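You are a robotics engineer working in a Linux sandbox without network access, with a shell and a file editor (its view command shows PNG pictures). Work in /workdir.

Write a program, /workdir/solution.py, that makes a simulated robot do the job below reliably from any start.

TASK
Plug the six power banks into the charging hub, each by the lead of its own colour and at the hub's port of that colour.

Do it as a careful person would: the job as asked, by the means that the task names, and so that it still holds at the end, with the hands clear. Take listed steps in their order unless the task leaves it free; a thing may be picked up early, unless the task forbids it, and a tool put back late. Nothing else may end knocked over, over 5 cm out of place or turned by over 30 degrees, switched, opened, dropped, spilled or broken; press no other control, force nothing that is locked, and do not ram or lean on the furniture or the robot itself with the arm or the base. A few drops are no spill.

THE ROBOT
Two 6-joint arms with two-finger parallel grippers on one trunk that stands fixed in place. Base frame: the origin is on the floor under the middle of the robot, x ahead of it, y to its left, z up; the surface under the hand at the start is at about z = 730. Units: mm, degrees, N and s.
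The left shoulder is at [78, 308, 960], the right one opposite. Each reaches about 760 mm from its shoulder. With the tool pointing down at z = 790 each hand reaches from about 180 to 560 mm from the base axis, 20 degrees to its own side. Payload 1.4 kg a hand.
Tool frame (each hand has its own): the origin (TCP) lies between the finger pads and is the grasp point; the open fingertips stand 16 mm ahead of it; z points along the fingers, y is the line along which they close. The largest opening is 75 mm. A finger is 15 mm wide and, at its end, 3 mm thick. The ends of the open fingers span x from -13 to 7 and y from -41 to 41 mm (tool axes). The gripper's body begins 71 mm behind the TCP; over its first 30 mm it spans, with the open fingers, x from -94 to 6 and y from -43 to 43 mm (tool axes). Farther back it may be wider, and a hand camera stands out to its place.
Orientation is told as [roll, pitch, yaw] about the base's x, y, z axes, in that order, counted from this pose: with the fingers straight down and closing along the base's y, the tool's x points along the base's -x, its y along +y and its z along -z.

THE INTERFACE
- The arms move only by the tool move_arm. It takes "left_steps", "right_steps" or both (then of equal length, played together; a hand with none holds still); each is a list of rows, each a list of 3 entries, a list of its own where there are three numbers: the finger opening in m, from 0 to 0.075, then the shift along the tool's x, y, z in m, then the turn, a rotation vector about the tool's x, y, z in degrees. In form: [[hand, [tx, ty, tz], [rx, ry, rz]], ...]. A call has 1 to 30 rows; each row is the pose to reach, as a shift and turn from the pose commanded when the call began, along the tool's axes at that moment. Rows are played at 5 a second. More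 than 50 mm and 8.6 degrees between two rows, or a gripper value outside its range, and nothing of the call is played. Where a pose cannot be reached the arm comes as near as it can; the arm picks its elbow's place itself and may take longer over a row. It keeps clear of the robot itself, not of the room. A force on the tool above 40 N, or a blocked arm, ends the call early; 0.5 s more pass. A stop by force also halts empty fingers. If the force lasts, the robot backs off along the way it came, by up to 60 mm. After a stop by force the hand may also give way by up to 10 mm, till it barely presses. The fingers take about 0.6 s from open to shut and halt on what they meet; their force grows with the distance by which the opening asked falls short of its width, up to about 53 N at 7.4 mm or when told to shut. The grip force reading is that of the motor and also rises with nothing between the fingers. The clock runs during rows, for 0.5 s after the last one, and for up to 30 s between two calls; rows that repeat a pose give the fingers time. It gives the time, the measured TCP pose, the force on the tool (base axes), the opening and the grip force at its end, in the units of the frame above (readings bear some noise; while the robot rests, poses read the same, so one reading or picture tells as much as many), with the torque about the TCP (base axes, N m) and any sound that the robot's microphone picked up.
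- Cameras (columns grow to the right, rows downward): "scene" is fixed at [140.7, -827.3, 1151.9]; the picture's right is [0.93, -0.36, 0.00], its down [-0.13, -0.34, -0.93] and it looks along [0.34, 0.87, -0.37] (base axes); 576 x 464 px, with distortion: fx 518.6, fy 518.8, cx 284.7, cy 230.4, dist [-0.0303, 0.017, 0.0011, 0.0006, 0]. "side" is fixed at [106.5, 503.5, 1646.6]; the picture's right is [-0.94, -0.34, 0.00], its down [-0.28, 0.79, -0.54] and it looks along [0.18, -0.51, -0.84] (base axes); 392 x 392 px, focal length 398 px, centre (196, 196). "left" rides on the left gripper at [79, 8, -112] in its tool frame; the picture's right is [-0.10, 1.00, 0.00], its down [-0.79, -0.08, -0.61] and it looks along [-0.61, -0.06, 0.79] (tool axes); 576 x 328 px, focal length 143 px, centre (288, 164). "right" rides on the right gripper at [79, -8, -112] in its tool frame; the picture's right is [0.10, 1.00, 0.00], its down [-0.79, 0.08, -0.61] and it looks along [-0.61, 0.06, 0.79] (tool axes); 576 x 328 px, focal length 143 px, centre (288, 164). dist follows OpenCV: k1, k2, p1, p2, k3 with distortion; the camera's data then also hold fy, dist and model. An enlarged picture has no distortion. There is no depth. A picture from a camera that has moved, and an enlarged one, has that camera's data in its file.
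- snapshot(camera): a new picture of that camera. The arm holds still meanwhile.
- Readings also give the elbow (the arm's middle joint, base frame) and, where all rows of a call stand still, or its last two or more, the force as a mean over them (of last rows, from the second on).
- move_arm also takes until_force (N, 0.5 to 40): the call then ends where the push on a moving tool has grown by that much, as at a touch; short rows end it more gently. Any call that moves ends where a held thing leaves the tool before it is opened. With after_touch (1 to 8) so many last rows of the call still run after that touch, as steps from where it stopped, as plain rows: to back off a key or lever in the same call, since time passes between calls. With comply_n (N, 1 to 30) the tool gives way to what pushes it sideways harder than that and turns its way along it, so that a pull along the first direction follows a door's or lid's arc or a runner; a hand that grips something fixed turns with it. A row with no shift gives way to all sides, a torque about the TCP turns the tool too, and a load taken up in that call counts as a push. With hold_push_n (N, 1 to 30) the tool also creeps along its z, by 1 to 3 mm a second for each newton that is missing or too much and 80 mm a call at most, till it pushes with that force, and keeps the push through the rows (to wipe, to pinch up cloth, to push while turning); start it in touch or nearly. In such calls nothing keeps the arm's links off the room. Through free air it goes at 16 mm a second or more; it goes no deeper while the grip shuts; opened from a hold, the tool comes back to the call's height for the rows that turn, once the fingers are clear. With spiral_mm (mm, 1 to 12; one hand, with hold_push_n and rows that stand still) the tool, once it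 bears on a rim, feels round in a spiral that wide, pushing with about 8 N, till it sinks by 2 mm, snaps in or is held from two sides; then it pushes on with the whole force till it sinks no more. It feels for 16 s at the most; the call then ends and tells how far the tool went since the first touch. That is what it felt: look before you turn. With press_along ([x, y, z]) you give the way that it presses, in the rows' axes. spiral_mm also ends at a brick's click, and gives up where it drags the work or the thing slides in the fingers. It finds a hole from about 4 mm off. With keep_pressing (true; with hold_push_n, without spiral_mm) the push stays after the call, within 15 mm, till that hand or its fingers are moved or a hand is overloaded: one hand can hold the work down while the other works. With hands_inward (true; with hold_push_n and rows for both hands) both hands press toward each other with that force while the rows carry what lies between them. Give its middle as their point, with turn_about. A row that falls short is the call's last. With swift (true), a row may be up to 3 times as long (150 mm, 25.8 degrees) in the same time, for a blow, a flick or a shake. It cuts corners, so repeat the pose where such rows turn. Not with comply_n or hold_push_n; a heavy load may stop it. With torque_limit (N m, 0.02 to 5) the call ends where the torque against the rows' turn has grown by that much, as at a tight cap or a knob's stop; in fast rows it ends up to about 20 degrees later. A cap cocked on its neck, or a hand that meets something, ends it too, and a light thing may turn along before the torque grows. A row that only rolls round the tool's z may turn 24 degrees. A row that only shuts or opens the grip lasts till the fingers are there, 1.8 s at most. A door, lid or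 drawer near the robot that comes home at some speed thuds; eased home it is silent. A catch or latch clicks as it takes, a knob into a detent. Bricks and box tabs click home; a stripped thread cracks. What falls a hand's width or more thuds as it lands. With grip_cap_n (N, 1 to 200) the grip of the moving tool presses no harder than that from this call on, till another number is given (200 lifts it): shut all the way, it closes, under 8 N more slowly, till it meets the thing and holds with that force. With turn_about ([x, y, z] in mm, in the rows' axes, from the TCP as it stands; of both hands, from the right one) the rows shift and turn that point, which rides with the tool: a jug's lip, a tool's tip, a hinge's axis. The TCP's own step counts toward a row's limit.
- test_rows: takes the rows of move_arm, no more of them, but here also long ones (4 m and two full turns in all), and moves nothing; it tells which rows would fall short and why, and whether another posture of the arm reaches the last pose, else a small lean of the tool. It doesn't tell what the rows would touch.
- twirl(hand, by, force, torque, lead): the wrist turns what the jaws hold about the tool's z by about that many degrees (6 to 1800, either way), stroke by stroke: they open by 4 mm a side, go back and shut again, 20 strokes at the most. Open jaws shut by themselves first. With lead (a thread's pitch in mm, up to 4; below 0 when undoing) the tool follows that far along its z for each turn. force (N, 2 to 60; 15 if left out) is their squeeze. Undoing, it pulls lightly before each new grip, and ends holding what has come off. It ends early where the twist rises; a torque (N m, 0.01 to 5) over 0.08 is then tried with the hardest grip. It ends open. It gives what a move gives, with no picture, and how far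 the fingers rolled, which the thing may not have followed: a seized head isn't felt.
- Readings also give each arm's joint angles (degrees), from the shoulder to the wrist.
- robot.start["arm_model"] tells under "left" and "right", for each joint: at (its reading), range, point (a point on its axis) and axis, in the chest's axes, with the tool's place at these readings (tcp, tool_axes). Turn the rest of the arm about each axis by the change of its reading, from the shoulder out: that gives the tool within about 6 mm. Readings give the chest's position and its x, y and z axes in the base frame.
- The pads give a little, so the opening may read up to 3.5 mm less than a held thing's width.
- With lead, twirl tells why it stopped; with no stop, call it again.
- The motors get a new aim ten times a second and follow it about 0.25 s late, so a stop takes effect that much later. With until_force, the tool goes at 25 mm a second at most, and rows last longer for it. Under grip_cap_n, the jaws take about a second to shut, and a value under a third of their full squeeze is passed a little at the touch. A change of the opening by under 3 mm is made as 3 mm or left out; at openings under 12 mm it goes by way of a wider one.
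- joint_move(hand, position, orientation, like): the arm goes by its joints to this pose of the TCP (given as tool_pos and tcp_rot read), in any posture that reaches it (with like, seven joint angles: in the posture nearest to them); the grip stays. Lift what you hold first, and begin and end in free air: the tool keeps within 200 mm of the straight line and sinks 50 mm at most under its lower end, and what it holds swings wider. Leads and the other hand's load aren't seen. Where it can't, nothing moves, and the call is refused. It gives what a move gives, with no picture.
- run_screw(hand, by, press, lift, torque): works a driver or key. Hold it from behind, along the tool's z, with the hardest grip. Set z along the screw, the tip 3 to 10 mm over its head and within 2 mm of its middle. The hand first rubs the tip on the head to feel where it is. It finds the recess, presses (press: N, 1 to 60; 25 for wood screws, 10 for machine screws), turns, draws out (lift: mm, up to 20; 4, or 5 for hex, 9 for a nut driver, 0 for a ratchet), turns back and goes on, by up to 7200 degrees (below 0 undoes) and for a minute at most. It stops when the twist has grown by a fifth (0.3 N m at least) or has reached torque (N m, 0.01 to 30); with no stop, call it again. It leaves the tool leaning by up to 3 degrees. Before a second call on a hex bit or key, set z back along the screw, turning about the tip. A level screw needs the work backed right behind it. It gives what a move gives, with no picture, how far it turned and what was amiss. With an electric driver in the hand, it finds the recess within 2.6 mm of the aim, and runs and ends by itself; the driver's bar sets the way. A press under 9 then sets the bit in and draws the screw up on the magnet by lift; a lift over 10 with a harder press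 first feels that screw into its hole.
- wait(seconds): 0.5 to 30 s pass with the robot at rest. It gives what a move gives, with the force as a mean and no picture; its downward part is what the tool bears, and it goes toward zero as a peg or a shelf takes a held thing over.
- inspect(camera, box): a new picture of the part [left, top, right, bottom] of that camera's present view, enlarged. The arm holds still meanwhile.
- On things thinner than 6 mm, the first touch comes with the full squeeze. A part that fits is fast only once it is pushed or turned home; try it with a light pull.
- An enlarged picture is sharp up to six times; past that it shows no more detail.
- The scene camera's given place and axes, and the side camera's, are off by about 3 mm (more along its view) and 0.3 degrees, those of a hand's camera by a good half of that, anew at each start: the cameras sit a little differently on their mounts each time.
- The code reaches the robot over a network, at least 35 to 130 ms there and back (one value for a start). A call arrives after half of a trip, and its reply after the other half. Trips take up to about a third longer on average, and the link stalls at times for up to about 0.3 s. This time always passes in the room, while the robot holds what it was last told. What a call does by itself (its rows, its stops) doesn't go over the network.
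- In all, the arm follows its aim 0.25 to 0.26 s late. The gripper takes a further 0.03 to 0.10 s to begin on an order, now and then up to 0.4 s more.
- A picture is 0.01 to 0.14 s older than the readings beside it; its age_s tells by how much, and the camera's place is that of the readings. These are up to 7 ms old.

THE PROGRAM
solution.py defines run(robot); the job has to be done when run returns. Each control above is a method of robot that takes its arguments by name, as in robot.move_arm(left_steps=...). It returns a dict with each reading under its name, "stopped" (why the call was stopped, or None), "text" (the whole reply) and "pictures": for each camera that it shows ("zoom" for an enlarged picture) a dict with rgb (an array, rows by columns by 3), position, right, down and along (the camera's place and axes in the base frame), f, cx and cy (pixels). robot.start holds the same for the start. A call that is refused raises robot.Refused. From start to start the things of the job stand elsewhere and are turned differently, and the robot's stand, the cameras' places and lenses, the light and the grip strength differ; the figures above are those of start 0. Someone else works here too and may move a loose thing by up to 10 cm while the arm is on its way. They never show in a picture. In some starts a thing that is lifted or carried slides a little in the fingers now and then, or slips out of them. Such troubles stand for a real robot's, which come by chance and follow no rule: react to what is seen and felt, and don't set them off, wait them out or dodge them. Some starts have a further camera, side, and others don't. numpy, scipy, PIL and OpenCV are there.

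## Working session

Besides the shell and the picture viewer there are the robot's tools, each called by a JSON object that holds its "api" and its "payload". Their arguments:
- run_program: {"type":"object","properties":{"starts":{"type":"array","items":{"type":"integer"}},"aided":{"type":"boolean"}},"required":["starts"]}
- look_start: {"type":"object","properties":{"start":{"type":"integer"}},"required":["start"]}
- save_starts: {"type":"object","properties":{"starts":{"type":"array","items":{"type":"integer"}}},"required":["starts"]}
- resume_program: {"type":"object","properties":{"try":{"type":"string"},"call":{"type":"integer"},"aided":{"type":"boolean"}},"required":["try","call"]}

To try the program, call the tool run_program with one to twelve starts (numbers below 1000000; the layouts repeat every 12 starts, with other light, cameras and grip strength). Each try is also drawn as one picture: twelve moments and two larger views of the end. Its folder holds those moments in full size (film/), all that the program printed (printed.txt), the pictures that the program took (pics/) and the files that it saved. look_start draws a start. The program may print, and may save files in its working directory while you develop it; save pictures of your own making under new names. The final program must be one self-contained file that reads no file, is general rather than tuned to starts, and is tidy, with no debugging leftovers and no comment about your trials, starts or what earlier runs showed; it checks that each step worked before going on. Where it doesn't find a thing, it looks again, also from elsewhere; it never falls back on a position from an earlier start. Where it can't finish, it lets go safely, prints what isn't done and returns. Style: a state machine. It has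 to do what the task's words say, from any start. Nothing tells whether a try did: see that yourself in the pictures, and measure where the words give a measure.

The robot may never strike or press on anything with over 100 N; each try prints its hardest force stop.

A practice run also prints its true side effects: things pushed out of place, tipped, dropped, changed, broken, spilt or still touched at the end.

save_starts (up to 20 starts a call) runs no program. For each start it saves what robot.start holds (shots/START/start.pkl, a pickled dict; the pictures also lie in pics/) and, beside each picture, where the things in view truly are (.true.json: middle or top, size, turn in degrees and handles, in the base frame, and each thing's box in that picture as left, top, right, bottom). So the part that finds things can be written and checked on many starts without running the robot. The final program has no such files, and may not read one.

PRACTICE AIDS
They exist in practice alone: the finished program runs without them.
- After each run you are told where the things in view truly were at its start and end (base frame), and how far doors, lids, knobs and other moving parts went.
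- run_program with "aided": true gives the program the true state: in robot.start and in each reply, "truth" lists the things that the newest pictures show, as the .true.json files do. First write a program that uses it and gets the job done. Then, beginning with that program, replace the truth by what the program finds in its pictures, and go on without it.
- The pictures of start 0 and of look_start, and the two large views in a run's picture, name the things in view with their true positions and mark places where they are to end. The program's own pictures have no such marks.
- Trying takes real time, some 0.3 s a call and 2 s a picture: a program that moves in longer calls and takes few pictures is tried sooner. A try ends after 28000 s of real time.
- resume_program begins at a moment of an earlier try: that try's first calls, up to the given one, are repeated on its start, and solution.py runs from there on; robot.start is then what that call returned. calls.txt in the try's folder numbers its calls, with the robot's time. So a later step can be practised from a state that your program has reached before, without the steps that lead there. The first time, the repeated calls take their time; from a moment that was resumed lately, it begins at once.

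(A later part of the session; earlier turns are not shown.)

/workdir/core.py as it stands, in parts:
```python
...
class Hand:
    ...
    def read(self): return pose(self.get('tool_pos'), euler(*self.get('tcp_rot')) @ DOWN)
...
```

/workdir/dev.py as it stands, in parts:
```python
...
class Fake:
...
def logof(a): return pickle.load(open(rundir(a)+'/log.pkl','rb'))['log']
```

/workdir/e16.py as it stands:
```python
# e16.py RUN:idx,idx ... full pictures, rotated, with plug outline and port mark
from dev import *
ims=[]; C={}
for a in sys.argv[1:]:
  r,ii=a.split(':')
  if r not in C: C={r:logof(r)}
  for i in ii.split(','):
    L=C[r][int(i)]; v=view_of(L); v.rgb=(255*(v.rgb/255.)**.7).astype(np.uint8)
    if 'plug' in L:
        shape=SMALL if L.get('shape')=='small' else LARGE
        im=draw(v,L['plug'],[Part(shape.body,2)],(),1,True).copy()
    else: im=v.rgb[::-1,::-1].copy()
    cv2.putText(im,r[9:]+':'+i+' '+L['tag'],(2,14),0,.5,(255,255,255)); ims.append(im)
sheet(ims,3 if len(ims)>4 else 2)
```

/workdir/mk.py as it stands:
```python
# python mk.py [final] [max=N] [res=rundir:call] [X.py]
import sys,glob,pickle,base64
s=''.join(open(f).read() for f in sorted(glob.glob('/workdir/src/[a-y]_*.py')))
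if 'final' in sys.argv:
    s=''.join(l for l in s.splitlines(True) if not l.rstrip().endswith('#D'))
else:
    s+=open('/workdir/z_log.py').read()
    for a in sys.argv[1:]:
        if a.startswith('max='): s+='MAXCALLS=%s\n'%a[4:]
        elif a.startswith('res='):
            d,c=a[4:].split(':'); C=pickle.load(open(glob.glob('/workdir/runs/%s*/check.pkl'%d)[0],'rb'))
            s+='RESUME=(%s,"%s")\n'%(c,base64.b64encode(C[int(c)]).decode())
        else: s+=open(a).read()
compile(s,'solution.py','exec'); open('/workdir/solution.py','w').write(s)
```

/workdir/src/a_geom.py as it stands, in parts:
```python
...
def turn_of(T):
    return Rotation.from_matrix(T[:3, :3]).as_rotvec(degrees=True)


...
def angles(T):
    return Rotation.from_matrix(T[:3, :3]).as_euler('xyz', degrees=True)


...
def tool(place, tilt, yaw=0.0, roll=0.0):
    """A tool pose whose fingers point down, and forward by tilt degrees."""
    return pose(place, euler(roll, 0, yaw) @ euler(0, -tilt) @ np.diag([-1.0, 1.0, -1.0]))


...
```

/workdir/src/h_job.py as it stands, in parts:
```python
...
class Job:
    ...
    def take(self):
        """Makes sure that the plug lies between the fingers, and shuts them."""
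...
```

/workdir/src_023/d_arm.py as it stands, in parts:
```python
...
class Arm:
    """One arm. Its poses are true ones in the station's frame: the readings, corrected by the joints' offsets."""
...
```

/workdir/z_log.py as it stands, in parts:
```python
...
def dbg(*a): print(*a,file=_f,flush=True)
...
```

View /workdir/v/m.png

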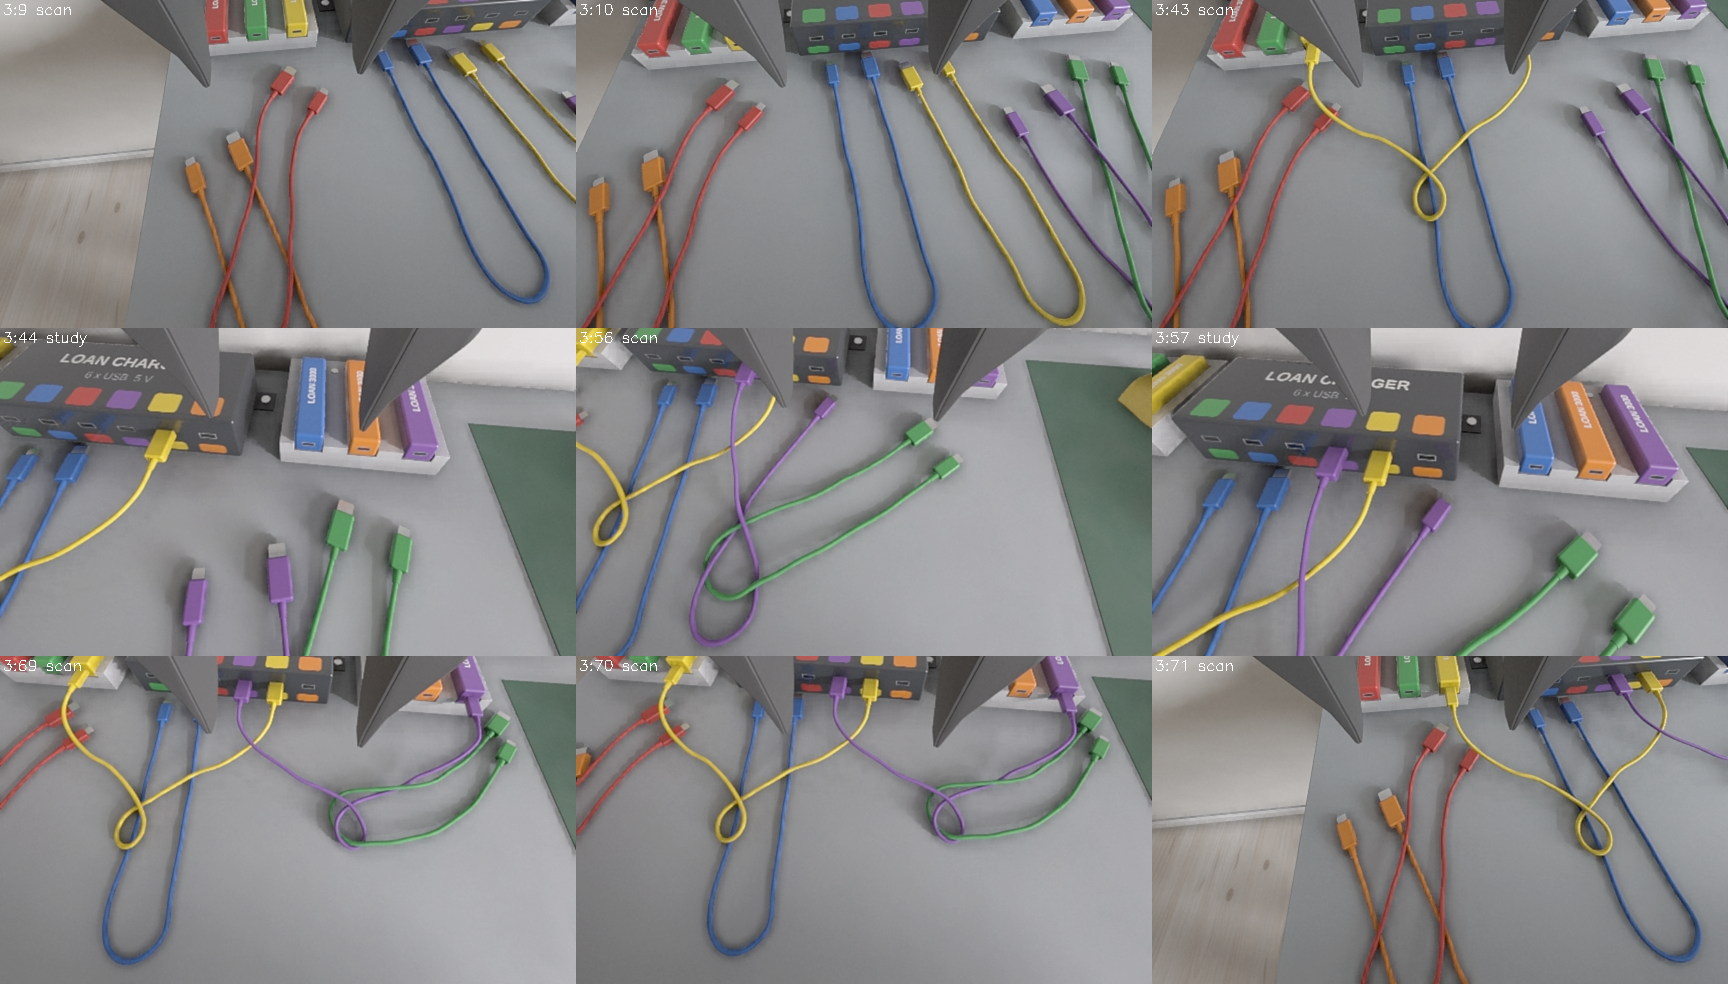

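```bash
cd /workdir && python e16.py 026_start6:110,115,119,123,125,130,139,146,155,172,231,234 && grep -A45 "study blue small plug @295" runs/026_start6/out.txt | cut -c1-150 | head -40; tail -22 runs/026_start6/out.txt | cut -c1-200
```

```text
> study blue small plug @295 346s
  study [-120.2 112.2 4.1] [2.7 0.0 -3.2] 1.24 #119
  grasp left firm play 9 sweep 0 cost 4.3 first 4.0 snag 27 shove 0 
  lying 0.79 [-1.2 1.0 3.6] 7.7 [1.5 2.3 -3.8] corner [36.9 5.3 60.1] #121
  err [5.3 3.5 6.0]
  err [2.5 1.1 2.0]
  lying 0.76 [2.6 1.2 -2.5] 5.2 [0.3 0.4 -4.0] corner [-4.9 0.7 2.2] #122
  lying 0.84 [1.1 -0.6 0.5] 5.7 [-0.2 0.1 -3.4] corner [2.2 -0.5 -0.5] #123
  gap 11.5 [2.9 0.2 -0.3]
> offer  @311 363s
  held 0.68 [-0.9 -0.9 1.5] [0.5 -0.0 -1.6] gap 11.5 seat [-3.1 -0.9 2.0 0.5 -0.4 -1.6] #125
  tip [6.4 6.7 13.6] #127 
  held 0.53 [-0.0 -0.3 -0.1] [-0.5 2.8 -1.3] gap 11.5 seat [-8.4 -0.6 4.9 0.1 2.3 -2.9] #125
  tip [0.8 6.1 15.9] #128 
  tip [0.2 5.0 15.7] #129 
  tip [0.4 3.5 15.4] #130 
  tip [0.4 1.7 15.7] #131 
  tip [0.3 -0.1 11.8] #132 
  tip [0.5 -2.4 11.5] #133 
  tip [0.5 -2.2 11.0] #134 
  tip [0.6 -2.4 11.0] #135 
  tip [0.7 -2.2 11.1] #136 
TROUBLE it does not come in line with its port
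> scan  @344 413s
choose b bS(-46,-134,-36):-0.0
> study blue small plug @346 414s
  study [-45.9 -133.8 4.0] [1.5 0.2 -38.5] 1.33 #139
  grasp left firm play 14 sweep 0 cost -0.0 first -0.0 snag 0 shove 0 
  lying 0.84 [0.3 0.8 2.9] 7.0 [1.2 11.0 -39.4] corner [-9.6 41.4 99.8] #141
  err [-17.9 5.6 1.0]
  err [-5.4 0.8 2.2]
  err [-2.7 -0.1 -0.7]
  lying 0.89 [0.8 -0.4 -0.7] 6.2 [0.7 11.0 -39.7] corner [-3.6 -0.9 -0.7] #142
  lying 0.81 [-0.1 -0.2 0.1] 6.3 [-0.0 11.0 -39.7] corner [-4.4 -0.7 -4.2] #143
  lying 0.81 [-2.0 1.5 1.9] 8.3 [0.1 11.2 -40.0] corner [2.6 -1.0 -6.1] #144
  gap 11.5 [3.9 -0.4 -6.1]
> offer  @364 436s
  held 0.61 [-0.2 -0.5 -0.6] [-0.4 -0.4 -2.4] gap 11.5 seat [-4.6 -0.5 4.9 -0.4 -0.4 -2.4] #146
  tip [-1.1 4.0 1.9] #148 
  held 0.58 [-0.1 0.0 -0.1] [-0.4 -0.6 -0.2] gap 11.5 seat [-3.2 -0.6 4.1 -0.8 -1.0 -2.6] #146
  grasp left firm play 9 sweep 5 cost 1.8 first 4.9 snag 0 shove 0 
  lying 0.91 [-3.2 6.0 5.5] 9.5 [-0.5 8.4 -58.8] corner [17.0 -24.5 69.2] #262
  err [0.7 -5.7 2.7]
  err [-1.6 -1.4 1.3]
  lying 0.89 [2.1 0.8 0.0] 9.5 [-0.7 8.6 -59.8] corner [1.1 -0.6 -3.5] #263
  gap 11.5 [1.2 -0.8 -3.5]
> offer  @698 921s
  held 0.53 [-1.2 -0.4 0.7] [0.2 3.5 -1.2] gap 11.5 seat [-3.3 -0.4 4.0 0.2 4.1 -1.2] #265
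  tip [1.6 -0.6 -0.5] #267 UNREG
  go [0.6 -0.6 -0.1]
  tip [3.9 -0.4 0.2] #268 UNREG
  F 21
   ! 942.9 None snap
  tip [7.3 -0.9 0.6] #269 UNREG
  F 25
> scan  @714 948s
> review  @714 948s
   ! 950.6 stopped in row 2 (left hand): the arm was blocked (forearm on something outside); the commanded pose is now the measured one None
TROUBLE the left arm was stopped: stopped in row 2 (left hand): the arm was blocked (forearm on something outside); the commanded pose is now the measured one
> scan  @720 952s
> finish  @720 952s
real 1183s cpu 37s calls 722 sim 955
```

View /workdir/v/m.png

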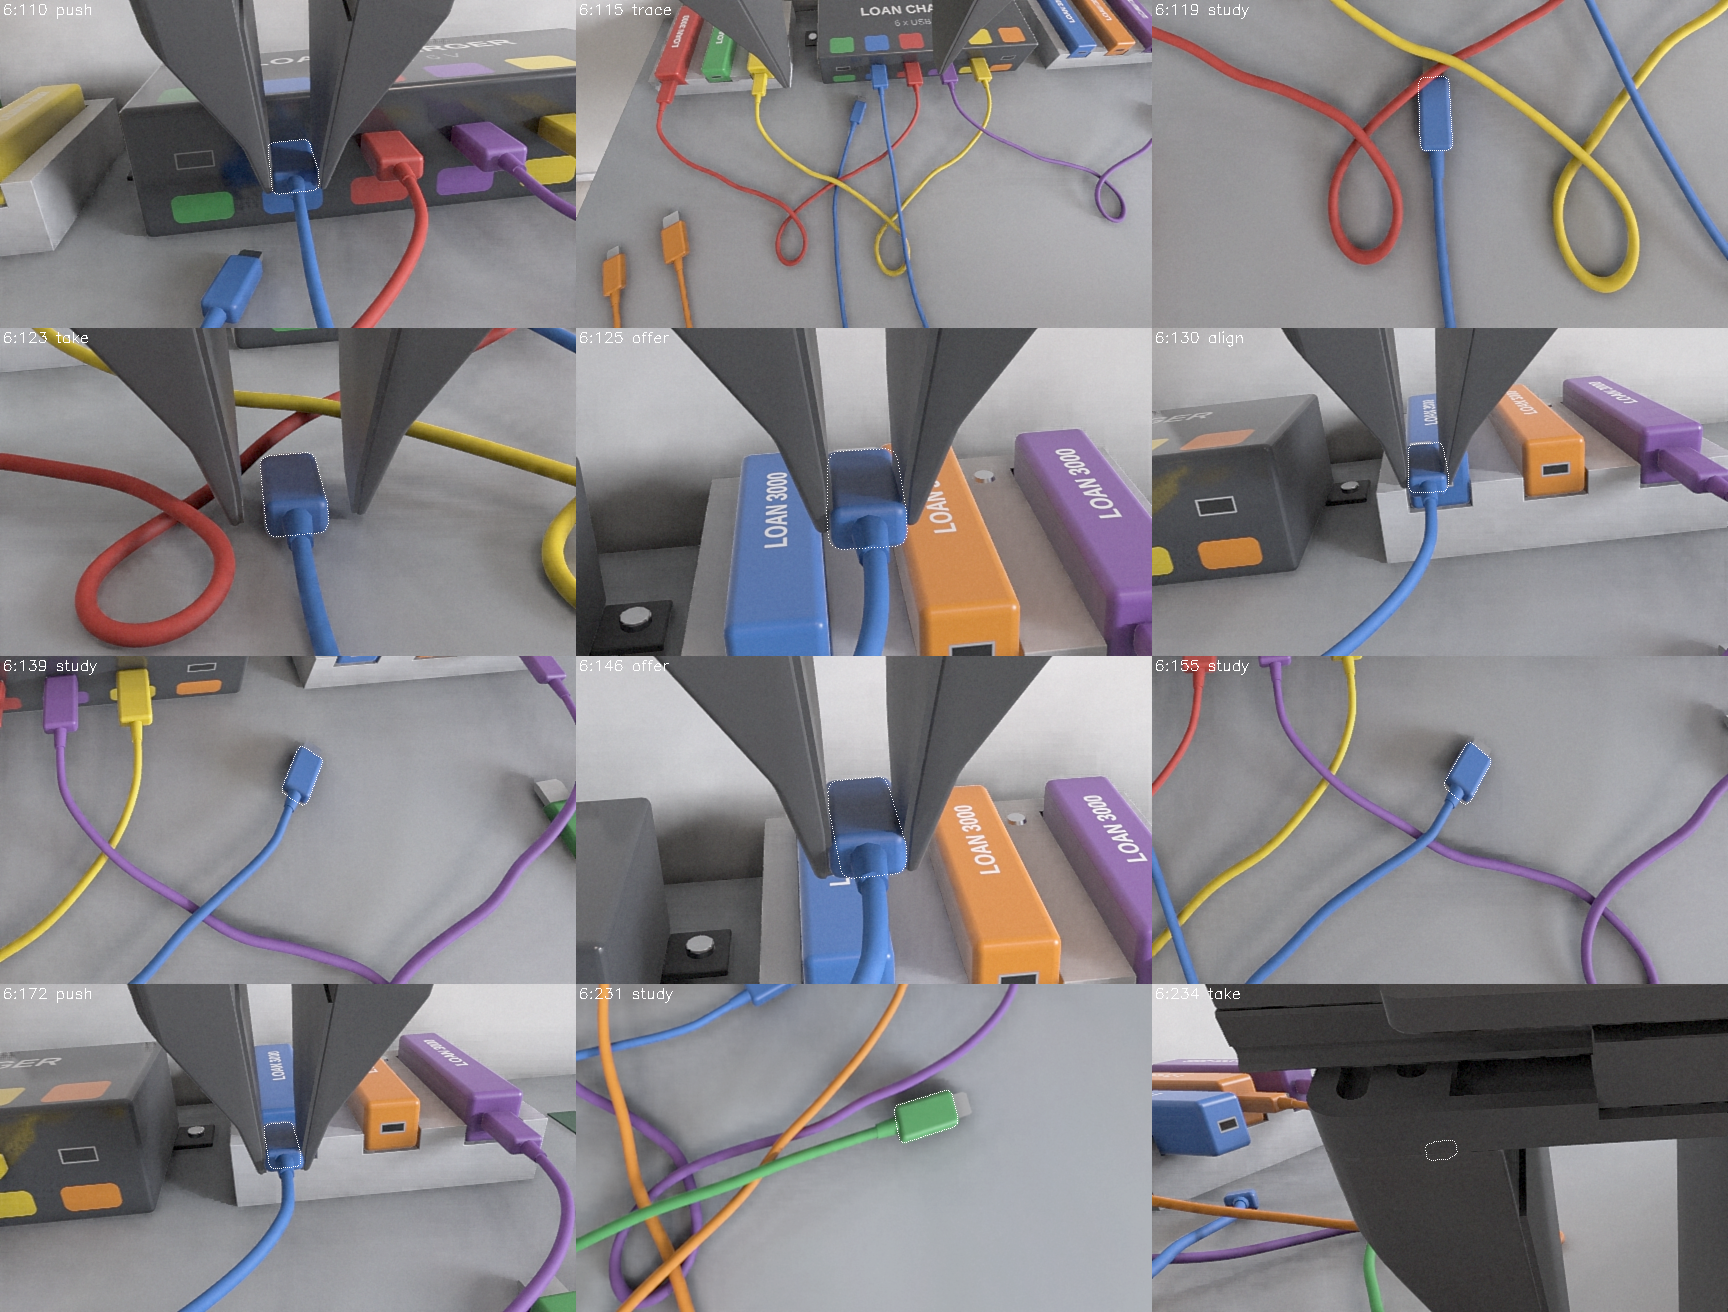

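```bash
cd /workdir && python - <<'E'
from dev import *
L=logof('026_start6')
np.set_printoptions(precision=0)
for i,l in enumerate(L):
    if (108<=i<=131 or i in(139,141,146,178,182,195,220,233,234,262,267)) and l['side']=='left': print(i,l['tag'],l['q'],l['hand'][:3,3],angles(l['hand']@tool((0,0,0),0)),np.round(l['offsets']))
F=Fake(6); print(F.start['arm_model']['left']['range'],F.start['arm_model']['left']['axis'],F.start['arm_model']['left']['point'],F.start['arm_model']['left']['at'])
E
sed -n 285,296p runs/026_start6/calls.txt | cut -c1-300
```

```text
108 align [ 21.  38. 105.   8. 100.  17.] [496. 153. 780.] [  0. -31.  -1.] [ 0. -0.  1.  2.  2.  3.]
109 align [ 21.  38. 105.   8. 100.  17.] [496. 153. 780.] [  0. -31.  -2.] [ 0. -0.  1.  1.  2.  3.]
110 push [ 20.  39. 104.   7. 100.  17.] [503. 153. 779.] [  0. -32.  -1.] [ 0. -0.  1.  2.  2.  3.]
111 scan [15. 53. 44. 83. 89. 15.] [480. 176. 910.] [-1.  0.  0.] [-1. -0.  1.  2.  1.  2.]
112 study [15. 44. 69. 54. 92. 15.] [509. 179. 863.] [ -1. -13.   0.] [-1. -0.  1.  2.  1.  2.]
113 study [15. 44. 69. 54. 92. 15.] [509. 179. 863.] [ -1. -13.   0.] [-0. -1.  2.  1.  1.  2.]
114 trace [19. 26. 94. 72. 84. 19.] [321. 176. 903.] [-2. 13. -0.] [-1. -0.  1.  2.  1.  2.]
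115 trace [15. 42. 64. 74. 88. 15.] [447. 177. 911.] [-2.  0.  0.] [-1. -0.  1.  2.  1.  2.]
116 pinch [ 15.  27. 112.  29.  92.  18.] [402. 201. 806.] [ -2. -12.   3.] [-1. -0.  1.  2.  1.  2.]
117 scan [13. 58. 34. 87. 89. 14.] [497. 182. 910.] [-2. -1.  0.] [-1. -0.  1.  2.  1.  2.]
118 study [10. 51. 58. 72. 89. 10.] [483. 217. 865.] [-1.  1.  1.] [-1. -0.  1.  2.  1.  2.]
119 study [10. 51. 58. 72. 89. 10.] [483. 217. 865.] [-1.  1.  1.] [-1. -0.  2.  1.  1.  2.]
120 hover [ 14.  18. 129.  -0.  96.  10.] [432. 214. 814.] [ -1. -34.  -2.] [-1. -0.  1.  2.  1.  2.]
121 hover [ 14.  18. 129.  -0.  96.  10.] [432. 214. 814.] [ -1. -34.  -2.] [-0. -1.  2.  1.  2.  2.]
122 take [ 16.  26. 136. -10.  95.  10.] [394. 211. 751.] [ -1. -29.  -4.] [-0. -1.  2.  1.  2.  2.]
123 take [ 16.  27. 136. -14.  95.  10.] [402. 209. 749.] [ -1. -31.  -4.] [-0. -1.  2.  1.  2.  2.]
124 offer [ 46.  74.  20.  62. 110.  41.] [ 490. -102.  840.] [ -2. -31.   0.] [-0. -1.  2.  1.  2.  2.]
125 offer [ 46.  74.  20.  62. 110.  41.] [ 490. -102.  840.] [ -2. -31.   0.] [-1. -0.  2.  1.  1.  2.]
126 offer [ 41.  66.  40.  47. 109.  38.] [525. -64. 824.] [ -3. -32.   2.] [-1. -0.  2.  1.  1.  2.]
127 align [ 43.  68.  44.  44. 111.  40.] [509. -72. 793.] [ -2. -31.   3.] [-0.  0.  1.  1.  1.  2.]
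128 align [ 44.  67.  46.  42. 114.  41.] [508. -73. 790.] [  0. -34.   3.] [-0.  0.  1.  1.  1.  2.]
129 align [ 44.  67.  46.  42. 115.  42.] [508. -75. 790.] [  1. -35.   3.] [-0.  0.  1.  2.  1.  2.]
130 align [ 45.  68.  45.  42. 116.  41.] [508. -76. 789.] [  1. -35.   2.] [-0.  0.  0.  2.  1.  2.]
131 align [ 45.  68.  45.  42. 117.  41.] [508. -78. 788.] [  2. -36.   2.] [-0.  0. -0.  2.  2.  2.]
139 study [30. 65. 19. 84. 94. 29.] [495.  40. 907.] [ -2. -12.   0.] [-1. -0.  1.  2.  1.  2.]
141 hover [34. 41. 81. 26. 87. -3.] [491.   7. 856.] [ -1. -32. -37.] [-0.  0.  1.  1.  2.  2.]
146 offer [ 46.  59.  47.  52. 109.  42.] [470. -82. 856.] [ -2. -29.   0.] [-1.  0.  0.  1.  1.  2.]
178 study [-10.  40.  68.  73.  89.  -9.] [447. 372. 905.] [-1.  0.  1.] [-1. -1.  1.  2.  1.  2.]
182 take [ -3.  23. 144. -16. 100.  18.] [378. 330. 749.] [ -1. -31.  24.] [-1. -2.  2.  2.  1.  1.]
195 take [  1.  30. 125.  18. 117.  81.] [389. 332. 748.] [ -2. -28.  82.] [-1. -1.  2.  2.  1.  2.]
220 take [ 58.  67.  56.  33. 116.  47.] [ 399. -162.  752.] [ -2. -35.  -5.] [-1.  0.  1.  1.  1.  1.]
233 hover [ 45.  59.  48.  42.  78. -21.] [ 464. -126.  856.] [  1. -33. -69.] [-1. -0.  1.  1.  1.  2.]
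234 take [ 47.  21. 140.  -1.  82. -20.] [257.  78. 755.] [  0. -22. -69.] [-1. -0.  1.  1.  1.  2.]
262 hover [ 52.  42.  88.  16.  86. -13.] [ 380. -115.  826.] [  6. -35. -69.] [-0. -0.  1.  2.  1.  2.]
267 align [ -3.  33. 118.  -8.  88.  -2.] [503. 319. 776.] [ -1. -37.   1.] [-1. -1.  2.  2.  2.  2.]
[[-148.0, 173.0], [-88.0, 118.0], [0.0, 0.0], [2.0, 175.0], [-88.0, 88.0], [2.0, 178.0], [-118.0, 118.0]] [[0.0, 0.0, -1.0], [0.2433, 0.97, 0.0], [0.0, 0.0, 0.0], [0.2433, 0.97, 0.0], [0.2433, 0.97, 0.0], [0.97, -0.2433, 0.0033], [-0.0021, 0.0053, 1.0]] [[60.0, 300.0, -40.9], [79.4, 295.1, 0.0], [79.4, 295.1, 0.0], [126.0, 283.4, 259.6], [370.4, 222.1, 248.5], [409.0, 212.5, 174.6], [370.7, 221.9, 139.2]] [14.08, 10.48, 0.0, 95.8, 73.52, 89.74, 14.22]
285 332.3 s inspect
286 334.3 s move_arm
287 334.4 s inspect
288 336.0 s move_arm
289 337.8 s move_arm
290 339.1 s move_arm
291 341.9 s move_arm
292 343.3 s move_arm
293 344.7 s move_arm
294 346.2 s move_arm
295 346.3 s inspect
296 347.7 s move_arm
```

View /workdir/runs/026_start6/film.png

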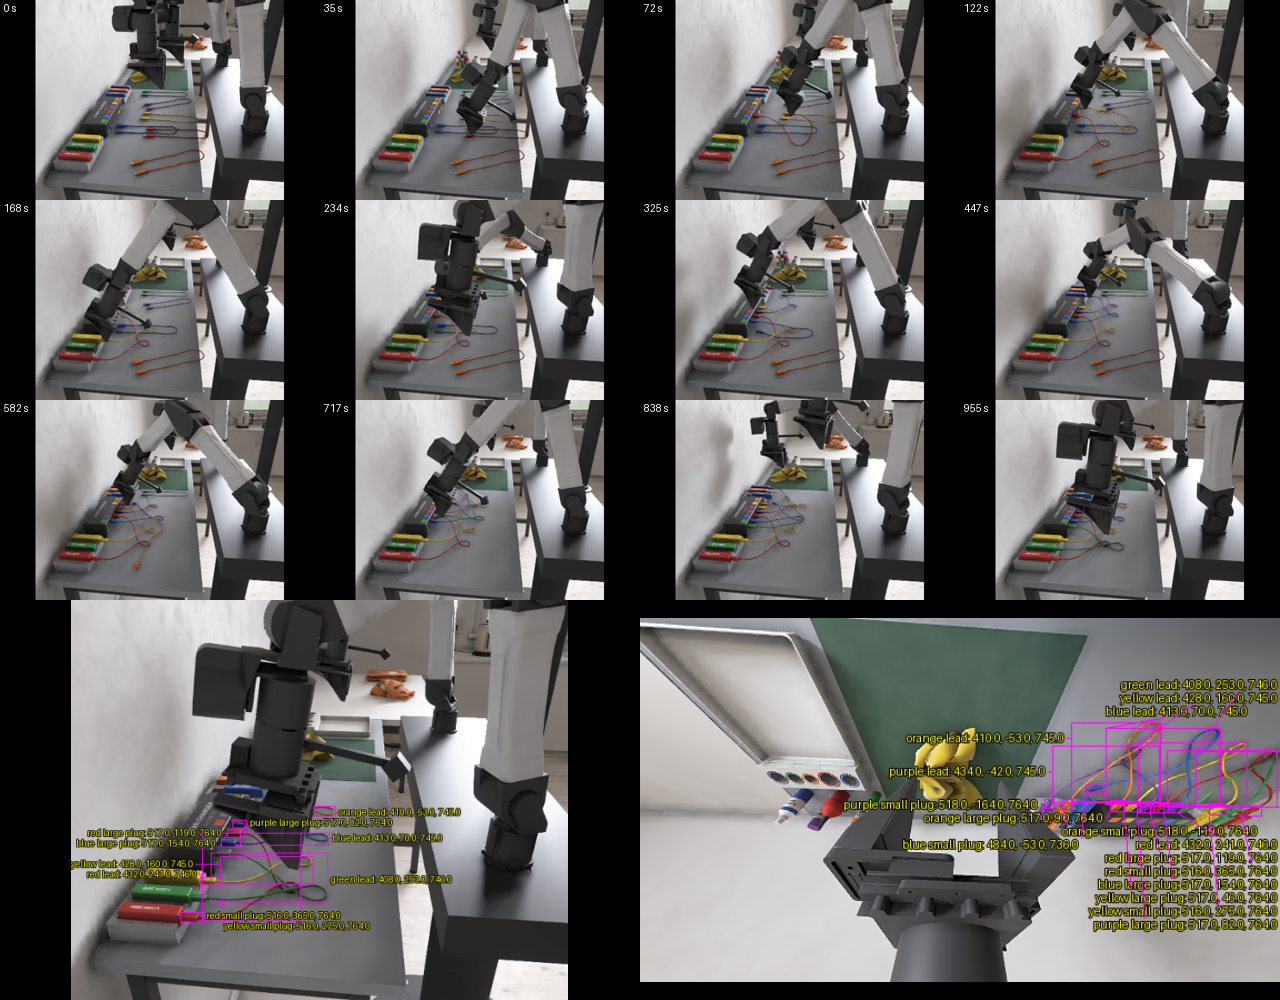

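```bash
cd /workdir && cat > t10.py <<'E'
_play=Arm.play
def play(self,aims,may_stall=False):
    r=self.robot; 
    class S:
        def move_arm(s,**k):
            a=r.move_arm(**k); dbg('TEXT',a['text'][:330].replace('\n',' | ')); return a
    self.robot=S()
    try: _play(self,aims,may_stall)
    finally: self.robot=r
    d=inv(self.aim)@self.read; dbg('   off',self.read[:3,3]-self.aim[:3,3],turn_of(d),self.q)
Arm.play=play
E
python mk.py max=294 res=026_start6:281 t10.py
```

```text
(no output)
```

{"api": "resume_program", "payload": {"try": "026_start6", "call": 281}}

```text
start 6: the program ran to its end; ended at 346 s after 14 calls; force stops 0; side effects: none; picture: runs/027_start6/film.png
truly, at the start (base frame, mm): orange lead middle [273.0, 305.0, 732.0]; orange large plug middle [394.0, 335.0, 734.0], turned -66.0 degrees; orange small plug middle [376.0, 375.0, 734.0], turned -66.0 degrees; red lead middle [256.0, 165.0, 732.0]; red large plug middle [378.0, 193.0, 734.0], turned -87.0 degrees; red small plug middle [378.0, 149.0, 734.0], turned -87.0 degrees; blue lead middle [373.0, 150.0, 732.0]; blue large plug middle [497.0, 137.0, 734.0], turned -86.0 degrees; blue small plug middle [493.0, 180.0, 734.0], turned -86.0 degrees; yellow lead middle [290.0, 56.0, 732.0]; yellow large plug middle [413.0, 75.0, 734.0], turned -91.0 degrees; yellow small plug middle [412.0, 31.0, 734.0], turned -91.0 degrees; purple lead middle [305.0, -83.0, 732.0]; purple large plug middle [424.0, -50.0, 734.0], turned -64.0 degrees; purple small plug middle [405.0, -11.0, 734.0], turned -64.0 degrees; green lead middle [329.0, -182.0, 732.0]
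truly, at the end (base frame, mm): orange lead middle [273.0, 305.0, 732.0]; orange large plug middle [394.0, 335.0, 734.0], turned -66.0 degrees; orange small plug middle [376.0, 375.0, 734.0], turned -66.0 degrees; red lead middle [433.0, 241.0, 747.0]; red large plug middle [517.0, 118.0, 764.0], turned -90.0 degrees; red small plug middle [516.0, 365.0, 764.0], turned -89.0 degrees; blue lead middle [358.0, 150.0, 740.0]; blue large plug middle [517.0, 154.0, 764.0], turned -90.0 degrees; blue small plug middle [410.0, 212.0, 734.0], turned -94.0 degrees; yellow lead middle [427.0, 160.0, 746.0]; yellow large plug middle [517.0, 46.0, 764.0], turned -90.0 degrees; yellow small plug middle [517.0, 275.0, 764.0], turned -89.0 degrees; purple lead middle [434.0, -41.0, 748.0]; purple large plug middle [517.0, 82.0, 764.0], turned -90.0 degrees; purple small plug middle [518.0, -164.0, 764.0], turned -91.0 degrees; green lead middle [329.0, -184.0, 732.0]
```

```bash
cd /workdir && cut -c1-420 runs/027_start6/out.txt
```

```text
> trace blue small plug @281 0s
TEXT t: 330.8 | left_tool_pos: [321.6, 176.5, 903.1] | left_tcp_rot: [-1.6, 13.1, -0.1] | left_ft_force: [1.1, -0.4, -0.6] | left_wrist_torque: [0.0, -0.04, -0.05] | left_finger_gap: 75.1 | left_finger_force: 0.1 | left_joint angles: [19.2, 25.9, 0.0, 94.0, 72.0, 84.2, 18.6] | left_elbow: [188.0, 256.2, 1197.1] | right_tool_pos: [326.3, -398.7, 933.1]
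   off [17.8 7.5 6.2] [-0.5 -0.1 0.1] [19.2 25.9 94.0 72.0 84.2 18.7]
TEXT t: 332.3 | left_tool_pos: [446.2, 177.6, 912.3] | left_tcp_rot: [-1.9, 0.5, 0.1] | left_ft_force: [-3.3, 1.4, -1.0] | left_wrist_torque: [-0.04, 0.0, 0.03] | left_finger_gap: 75.1 | left_finger_force: 0.1 | left_joint angles: [15.1, 41.6, 0.0, 63.4, 75.0, 88.0, 15.2] | left_elbow: [248.1, 249.0, 1158.0] | right_tool_pos: [326.3, -398.7, 933.1] | ri
   off [12.2 3.3 14.3] [0.4 -0.5 0.1] [15.2 41.6 63.4 75.0 88.0 15.2]
  tug left [-37.7 77.9] [-145.2 104.1] [-120.0 0.0] cost -2.0 best -2.0 #1
TEXT t: 334.4 | left_tool_pos: [401.5, 201.1, 805.7] | left_tcp_rot: [-1.6, -12.4, 3.0] | left_ft_force: [0.0, -0.4, -0.4] | left_wrist_torque: [-0.03, 0.08, -0.05] | left_finger_gap: 17.8 | left_finger_force: 0.0 | left_joint angles: [15.1, 26.8, 0.0, 112.2, 28.7, 92.3, 17.6] | left_elbow: [194.0, 264.0, 1196.1] | right_tool_pos: [326.3, -398.7, 933.
   off [17.9 2.7 14.0] [0.4 -0.5 0.4] [15.1 26.9 112.1 28.7 92.3 17.6]
TEXT t: 336.1 | left_tool_pos: [385.0, 204.1, 769.9] | left_tcp_rot: [-1.5, -12.1, 3.6] | left_ft_force: [0.9, 0.3, 1.0] | left_wrist_torque: [-0.02, 0.05, -0.03] | left_finger_gap: 17.8 | left_finger_force: 0.1 | left_joint angles: [15.3, 29.3, 0.0, 118.8, 19.9, 92.5, 18.5] | left_elbow: [204.1, 261.0, 1189.9] | right_tool_pos: [326.3, -398.7, 933.1]
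   off [17.4 3.0 12.9] [0.6 -0.6 0.2] [15.3 29.3 118.7 20.0 92.5 18.5]
TEXT t: 337.8 | left_tool_pos: [383.2, 203.5, 746.9] | left_tcp_rot: [-1.3, -12.1, 3.5] | left_ft_force: [-1.9, 1.3, 3.2] | left_wrist_torque: [0.02, 0.04, -0.04] | left_finger_gap: 17.8 | left_finger_force: 0.1 | left_joint angles: [15.6, 32.8, 0.0, 120.0, 15.3, 92.7, 18.6] | left_elbow: [217.1, 256.0, 1182.1] | right_tool_pos: [326.3, -398.7, 933.1]
   off [17.5 3.1 15.3] [0.6 -0.8 0.2] [15.6 32.9 119.9 15.3 92.7 18.6]
TEXT t: 339.2 | left_tool_pos: [383.6, 204.9, 747.1] | left_tcp_rot: [-1.0, -12.1, 3.6] | left_ft_force: [-1.0, 0.9, 3.5] | left_mean force: [-0.57, 0.49, 2.73] | left_wrist_torque: [-0.02, 0.02, -0.06] | left_finger_gap: 1.9 | left_finger_force: 54.3 | left_joint angles: [15.4, 32.8, 0.0, 120.0, 15.4, 93.0, 18.7] | left_elbow: [217.1, 256.9, 1181.9] | 
   off [17.9 4.5 15.5] [0.3 -0.8 0.1] [15.5 32.9 119.8 15.5 93.0 18.6]
  pinch 1.9 [1.6 -4.0 0.0] [0.3 2.5 0.8]
TEXT t: 342.0 | left_tool_pos: [288.1, 206.0, 755.9] | left_tcp_rot: [-0.8, -11.0, 3.7] | left_ft_force: [2.5, 0.2, -2.3] | left_wrist_torque: [0.0, 0.03, 0.02] | left_finger_gap: 1.9 | left_finger_force: 53.4 | left_joint angles: [20.8, 18.4, 0.0, 141.8, 9.5, 93.7, 24.1] | left_elbow: [157.2, 263.1, 1211.0] | left hand out of reach, approached as far
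   off [43.4 5.8 14.6] [-0.2 0.2 0.0] [20.8 18.4 141.8 9.4 93.8 24.1]
TEXT t: 343.3 | left_tool_pos: [288.1, 205.5, 756.2] | left_tcp_rot: [-0.9, -11.0, 3.6] | left_ft_force: [1.1, 0.3, -1.3] | left_mean force: [1.48, 0.01, -1.13] | left_wrist_torque: [-0.01, 0.01, 0.0] | left_finger_gap: 17.8 | left_finger_force: 0.0 | left_joint angles: [20.9, 18.3, 0.0, 141.8, 9.5, 93.7, 24.1] | left_elbow: [156.1, 262.8, 1210.9] | rig
   off [43.4 5.3 14.9] [-0.0 0.2 0.1] [20.9 18.4 141.7 9.5 93.7 24.0]
TEXT t: 344.7 | left_tool_pos: [303.6, 202.7, 850.7] | left_tcp_rot: [-1.0, -11.0, 3.4] | left_ft_force: [-1.0, -1.0, -1.4] | left_wrist_torque: [0.0, -0.03, 0.04] | left_finger_gap: 17.8 | left_finger_force: 0.0 | left_joint angles: [20.2, 4.5, 0.0, 129.8, 35.2, 93.5, 23.2] | left_elbow: [98.1, 286.0, 1222.8] | right_tool_pos: [326.3, -398.7, 933.1] | 
   off [41.2 6.1 12.8] [-0.5 0.6 0.1] [20.2 4.6 129.7 35.2 93.5 23.2]
> scan  @293 345s
TEXT t: 346.3 | left_tool_pos: [495.0, 182.7, 909.9] | left_tcp_rot: [-1.1, -0.4, 0.3] | left_ft_force: [-6.7, 1.1, -2.5] | left_wrist_torque: [0.05, -0.04, 0.03] | left_finger_gap: 75.1 | left_finger_force: 0.1 | left_joint angles: [13.4, 57.7, 0.0, 34.9, 86.8, 89.1, 13.7] | left_elbow: [296.0, 243.9, 1100.9] | left hand out of reach, approached as f
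   off [31.4 7.1 12.1] [-0.4 -1.4 -0.1] [13.4 57.7 34.7 86.9 89.0 13.7]
MAXCALLS
real 15s cpu 1s calls 295 sim 346
```

```bash
cd /workdir && sed -i "s/a\['text'\]\[:330\].replace('\\\\n',' | ')/[l for l in a['text'].split('\\\\n') if not l.startswith(('left_','right_','t:','chest'))],[k for k in a if not k.startswith(('left_','right_'))]/" t10.py && cat t10.py && python mk.py max=294 res=026_start6:281 t10.py
```

```text
_play=Arm.play
def play(self,aims,may_stall=False):
    r=self.robot; 
    class S:
        def move_arm(s,**k):
            a=r.move_arm(**k); dbg('TEXT',[l for l in a['text'].split('\n') if not l.startswith(('left_','right_','t:','chest'))],[k for k in a if not k.startswith(('left_','right_'))]); return a
    self.robot=S()
    try: _play(self,aims,may_stall)
    finally: self.robot=r
    d=inv(self.aim)@self.read; dbg('   off',self.read[:3,3]-self.aim[:3,3],turn_of(d),self.q)
Arm.play=play
```

{"api": "resume_program", "payload": {"try": "026_start6", "call": 281}}

```text
start 6: the program ran to its end; ended at 346 s after 14 calls; force stops 0; side effects: none; picture: runs/028_start6/film.png
truly, at the start (base frame, mm): orange lead middle [273.0, 305.0, 732.0]; orange large plug middle [394.0, 335.0, 734.0], turned -66.0 degrees; orange small plug middle [376.0, 375.0, 734.0], turned -66.0 degrees; red lead middle [256.0, 165.0, 732.0]; red large plug middle [378.0, 193.0, 734.0], turned -87.0 degrees; red small plug middle [378.0, 149.0, 734.0], turned -87.0 degrees; blue lead middle [373.0, 150.0, 732.0]; blue large plug middle [497.0, 137.0, 734.0], turned -86.0 degrees; blue small plug middle [493.0, 180.0, 734.0], turned -86.0 degrees; yellow lead middle [290.0, 56.0, 732.0]; yellow large plug middle [413.0, 75.0, 734.0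], turned -91.0 degrees; yellow small plug middle [412.0, 31.0, 734.0], turned -91.0 degrees; purple lead middle [305.0, -83.0, 732.0]; purple large plug middle [424.0, -50.0, 734.0], turned -64.0 degrees; purple small plug middle [405.0, -11.0, 734.0], turned -64.0 degrees; green lead middle [329.0, -182.0, 732.0]
truly, at the end (base frame, mm): orange lead middle [273.0, 305.0, 732.0]; orange large plug middle [394.0, 335.0, 734.0], turned -66.0 degrees; orange small plug middle [376.0, 375.0, 734.0], turned -66.0 degrees; red lead middle [433.0, 241.0, 747.0]; red large plug middle [517.0, 118.0, 764.0], turned -90.0 degrees; red small plug middle [516.0, 365.0, 764.0], turned -89.0 degrees; blue lead middle [358.0, 148.0, 740.0]; blue large plug middle [517.0, 154.0, 764.0], turned -90.0 degrees; blue small plug middle [411.0, 211.0, 734.0], turned -92.0 degrees; yellow lead middle [427.0, 160.0, 746.0]; yellow large plug middle [517.0, 46.0, 764.0], turned -90.0 degrees; yellow small plug middle [517.0, 275.0, 764.0], turned -89.0 degrees; purple lead middle [434.0, -41.0, 748.0]; purple large plug middle [517.0, 82.0, 764.0], turned -90.0 degrees; purple small plug middle [518.0, -164.0, 764.0], turned -91.0 degrees; green lead middle [329.0, -184.0, 732.0]
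```

```bash
cd /workdir && grep TEXT runs/028_start6/out.txt | cut -c1-600
```

```text
TEXT ["left joints allow a turn about the tool's z of: [140.0, -100.0]"] ['stopped', 'text', 't', "left joints allow a turn about the tool's z of", 'chest position', 'chest axes', 'pictures']
TEXT ["left joints allow a turn about the tool's z of: [140.0, -100.0]"] ['stopped', 'text', 't', "left joints allow a turn about the tool's z of", 'chest position', 'chest axes', 'pictures']
TEXT ["left joints allow a turn about the tool's z of: [140.0, -100.0]"] ['stopped', 'text', 't', "left joints allow a turn about the tool's z of", 'chest position', 'chest axes', 'pictures']
TEXT ["left joints allow a turn about the tool's z of: [140.0, -100.0]"] ['stopped', 'text', 't', "left joints allow a turn about the tool's z of", 'chest position', 'chest axes', 'pictures']
TEXT ["left joints allow a turn about the tool's z of: [140.0, -100.0]"] ['stopped', 'text', 't', "left joints allow a turn about the tool's z of", 'chest position', 'chest axes', 'pictures']
TEXT ["left joints allow a turn about the tool's z of: [140.0, -100.0]"] ['stopped', 'text', 't', "left joints allow a turn about the tool's z of", 'chest position', 'chest axes', 'pictures']
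TEXT ["left hand out of reach, approached as far as the arm can: row 11 (row 11: the arm would meet the robot's body; short by 8.0 mm and 0.0 degrees)", "left joints allow a turn about the tool's z of: [150.0, -90.0]"] ['stopped', 'text', 't', 'left hand out of reach, approached as far as the arm can', "left joints allow a turn about the tool's z of", 'chest position', 'chest axes', 'pictures']
TEXT ["left joints allow a turn about the tool's z of: [150.0, -90.0]"] ['stopped', 'text', 't', "left joints allow a turn about the tool's z of", 'chest position', 'chest axes', 'pictures']
TEXT ["left joints allow a turn about the tool's z of: [150.0, -100.0]"] ['stopped', 'text', 't', "left joints allow a turn about the tool's z of", 'chest position', 'chest axes', 'pictures']
TEXT ['left hand out of reach, approached as far as the arm can: row 5 (row 5: joint 4 at its end (1 is at the shoulder); short by 13.0 mm and 1.0 degrees)', "left joints allow a turn about the tool's z of: [130.0, -100.0]"] ['stopped', 'text', 't', 'left hand out of reach, approached as far as the arm can', "left joints allow a turn about the tool's z of", 'chest position', 'chest axes', 'pictures']
```

```bash
cd /workdir
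cat > t11.py <<'E'
def EXPERIMENT(job,state):
    import re
    robot=job.robot; arm=job.arms[0]; res=[]
    def test(poses):
        steps=[inv(arm.aim)@T for T in poses]
        return robot.test_rows(left_steps=[[0.02,(s[:3,3]/1000).tolist(),turn_of(s).tolist()] for s in steps])
    first=True
    for y in (-120,0,100,200,300,400):
      for yaw in (-90,-45,0,45,90):
        for tilt in (-15,0,10,30):
          for z in (746,810):
            xs=np.arange(420,120,-10)
            r=test([tool([x,y,z],tilt,yaw) for x in xs])
            if first: dbg(r); first=False
            res.append((y,yaw,tilt,z,r['text']))
    pickle.dump(res,open('reach.pkl','wb'))
    arm.play([tool([400,200,800],10)]*2); dbg('off',arm.read[:3,3]-arm.aim[:3,3])
    arm.play([tool([200,200,800],10)]*2); dbg('off',arm.read[:3,3]-arm.aim[:3,3],arm.read[:3,3])
    for k in range(2):
        T=arm.read; q=arm.q
        try:
            r=robot.joint_move(hand='left',position=T[:3,3].tolist(),orientation=angles(T@tool((0,0,0),0)).tolist(),like=np.insert(q,2,0).tolist())
            dbg(r['text'][:100],[k for k in r]); arm.take(r); arm.aim=T; dbg('off',arm.read[:3,3]-arm.aim[:3,3])
        except robot.Refused as e: dbg('refused',e)
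        arm.play([tool([400,200,800],10)]*2); dbg('off',arm.read[:3,3]-arm.aim[:3,3])
E
python mk.py max=400 t11.py
```

```text
(no output)
```

{"api": "run_program", "payload": {"starts": [6]}}

```text
start 6: the program ran to its end; ended at 22 s after 246 calls; force stops 0; side effects: none; picture: runs/029_start6/film.png
truly, at the start (base frame, mm): orange lead middle [273.0, 305.0, 732.0]; orange large plug middle [394.0, 335.0, 734.0], turned -66.0 degrees; orange small plug middle [376.0, 375.0, 734.0], turned -66.0 degrees; red lead middle [256.0, 165.0, 732.0]; red large plug middle [378.0, 193.0, 734.0], turned -87.0 degrees; red small plug middle [378.0, 149.0, 734.0], turned -87.0 degrees; blue lead middle [373.0, 150.0, 732.0]; blue large plug middle [497.0, 137.0, 734.0], turned -86.0 degrees; blue small plug middle [493.0, 180.0, 734.0], turned -86.0 degrees; yellow lead middle [290.0, 56.0, 732.0]; yellow large plug middle [413.0, 75.0, 734.0], turned -91.0 degrees; yellow small plug middle [412.0, 31.0, 734.0], turned -91.0 degrees; purple lead middle [305.0, -83.0, 732.0]; purple large plug middle [424.0, -50.0, 734.0], turned -64.0 degrees; purple small plug middle [405.0, -11.0, 734.0], turned -64.0 degrees; green lead middle [329.0, -182.0, 732.0]
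truly, at the end (base frame, mm): orange lead middle [273.0, 305.0, 732.0]; orange large plug middle [394.0, 335.0, 734.0], turned -66.0 degrees; orange small plug middle [376.0, 375.0, 734.0], turned -66.0 degrees; red lead middle [256.0, 165.0, 732.0]; red large plug middle [378.0, 193.0, 734.0], turned -87.0 degrees; red small plug middle [378.0, 149.0, 734.0], turned -87.0 degrees; blue lead middle [373.0, 150.0, 732.0]; blue large plug middle [497.0, 137.0, 734.0], turned -86.0 degrees; blue small plug middle [493.0, 180.0, 734.0], turned -86.0 degrees; yellow lead middle [290.0, 56.0, 732.0]; yellow large plug middle [413.0, 75.0, 734.0], turned -91.0 degrees; yellow small plug middle [412.0, 31.0, 734.0], turned -91.0 degrees; purple lead middle [305.0, -83.0, 732.0]; purple large plug middle [424.0, -50.0, 734.0], turned -64.0 degrees; purple small plug middle [405.0, -11.0, 734.0], turned -64.0 degrees; green lead middle [329.0, -182.0, 732.0]
```

```bash
cd /workdir && cut -c1-1200 runs/029_start6/out.txt
```

```text
{'stopped': None, 'text': 'left hand would fall short: row 1, 2, 3, 4, 5, 6, 7, 8, 9, 10, 11, 12, 13, 14, 15, 16, 17, 18, 19, 20, 21, 22, 23, 24, 25, 26, 27, 28, 29, 30 (row 1: the arm would meet the other arm; short by 269.0 mm and 59.0 degrees; no clear posture reaches the last pose from here)', 'left hand would fall short': 'row 1, 2, 3, 4, 5, 6, 7, 8, 9, 10, 11, 12, 13, 14, 15, 16, 17, 18, 19, 20, 21, 22, 23, 24, 25, 26, 27, 28, 29, 30 (row 1: the arm would meet the other arm; short by 269.0 mm and 59.0 degrees; no clear posture reaches the last pose from here)', 'pictures': {}}
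off [3.0 0.7 4.4]
off [0.1 0.3 0.2] [200.1 200.3 800.2]
t: 18.9
left_tool_pos: [200.1, 200.4, 800.1]
left_tcp_rot: [-0.1, -9.6, 0.1]
left_ft_force: [-0.3, - ['stopped', 'text', 't', 'left_tool_pos', 'left_tcp_rot', 'left_ft_force', 'left_wrist_torque', 'left_finger_gap', 'left_finger_force', 'left_joint angles', 'left_elbow', 'right_tool_pos', 'right_tcp_rot', 'right_ft_force', 'right_wrist_torque', 'right_finger_gap', 'right_finger_force', 'right_joint angles', 'right_elbow', 'chest position', 'chest axes', 'pictures']
off [0.0 0.1 -0.1]
off [-1.4 -1.3 1.3]
t: 21.5
left_tool_pos: [398.9, 198.3, 801.5]
left_tcp_rot: [0.1, -10.5, 0.0]
left_ft_force: [-0.9, 0 ['stopped', 'text', 't', 'left_tool_pos', 'left_tcp_rot', 'left_ft_force', 'left_wrist_torque', 'left_finger_gap', 'left_finger_force', 'left_joint angles', 'left_elbow', 'right_tool_pos', 'right_tcp_rot', 'right_ft_force', 'right_wrist_torque', 'right_finger_gap', 'right_finger_force', 'right_joint angles', 'right_elbow', 'chest position', 'chest axes', 'pictures']
off [0.3 -0.4 0.2]
off [-1.1 -1.2 1.7]
real 95s cpu 1s calls 246 sim 22
```

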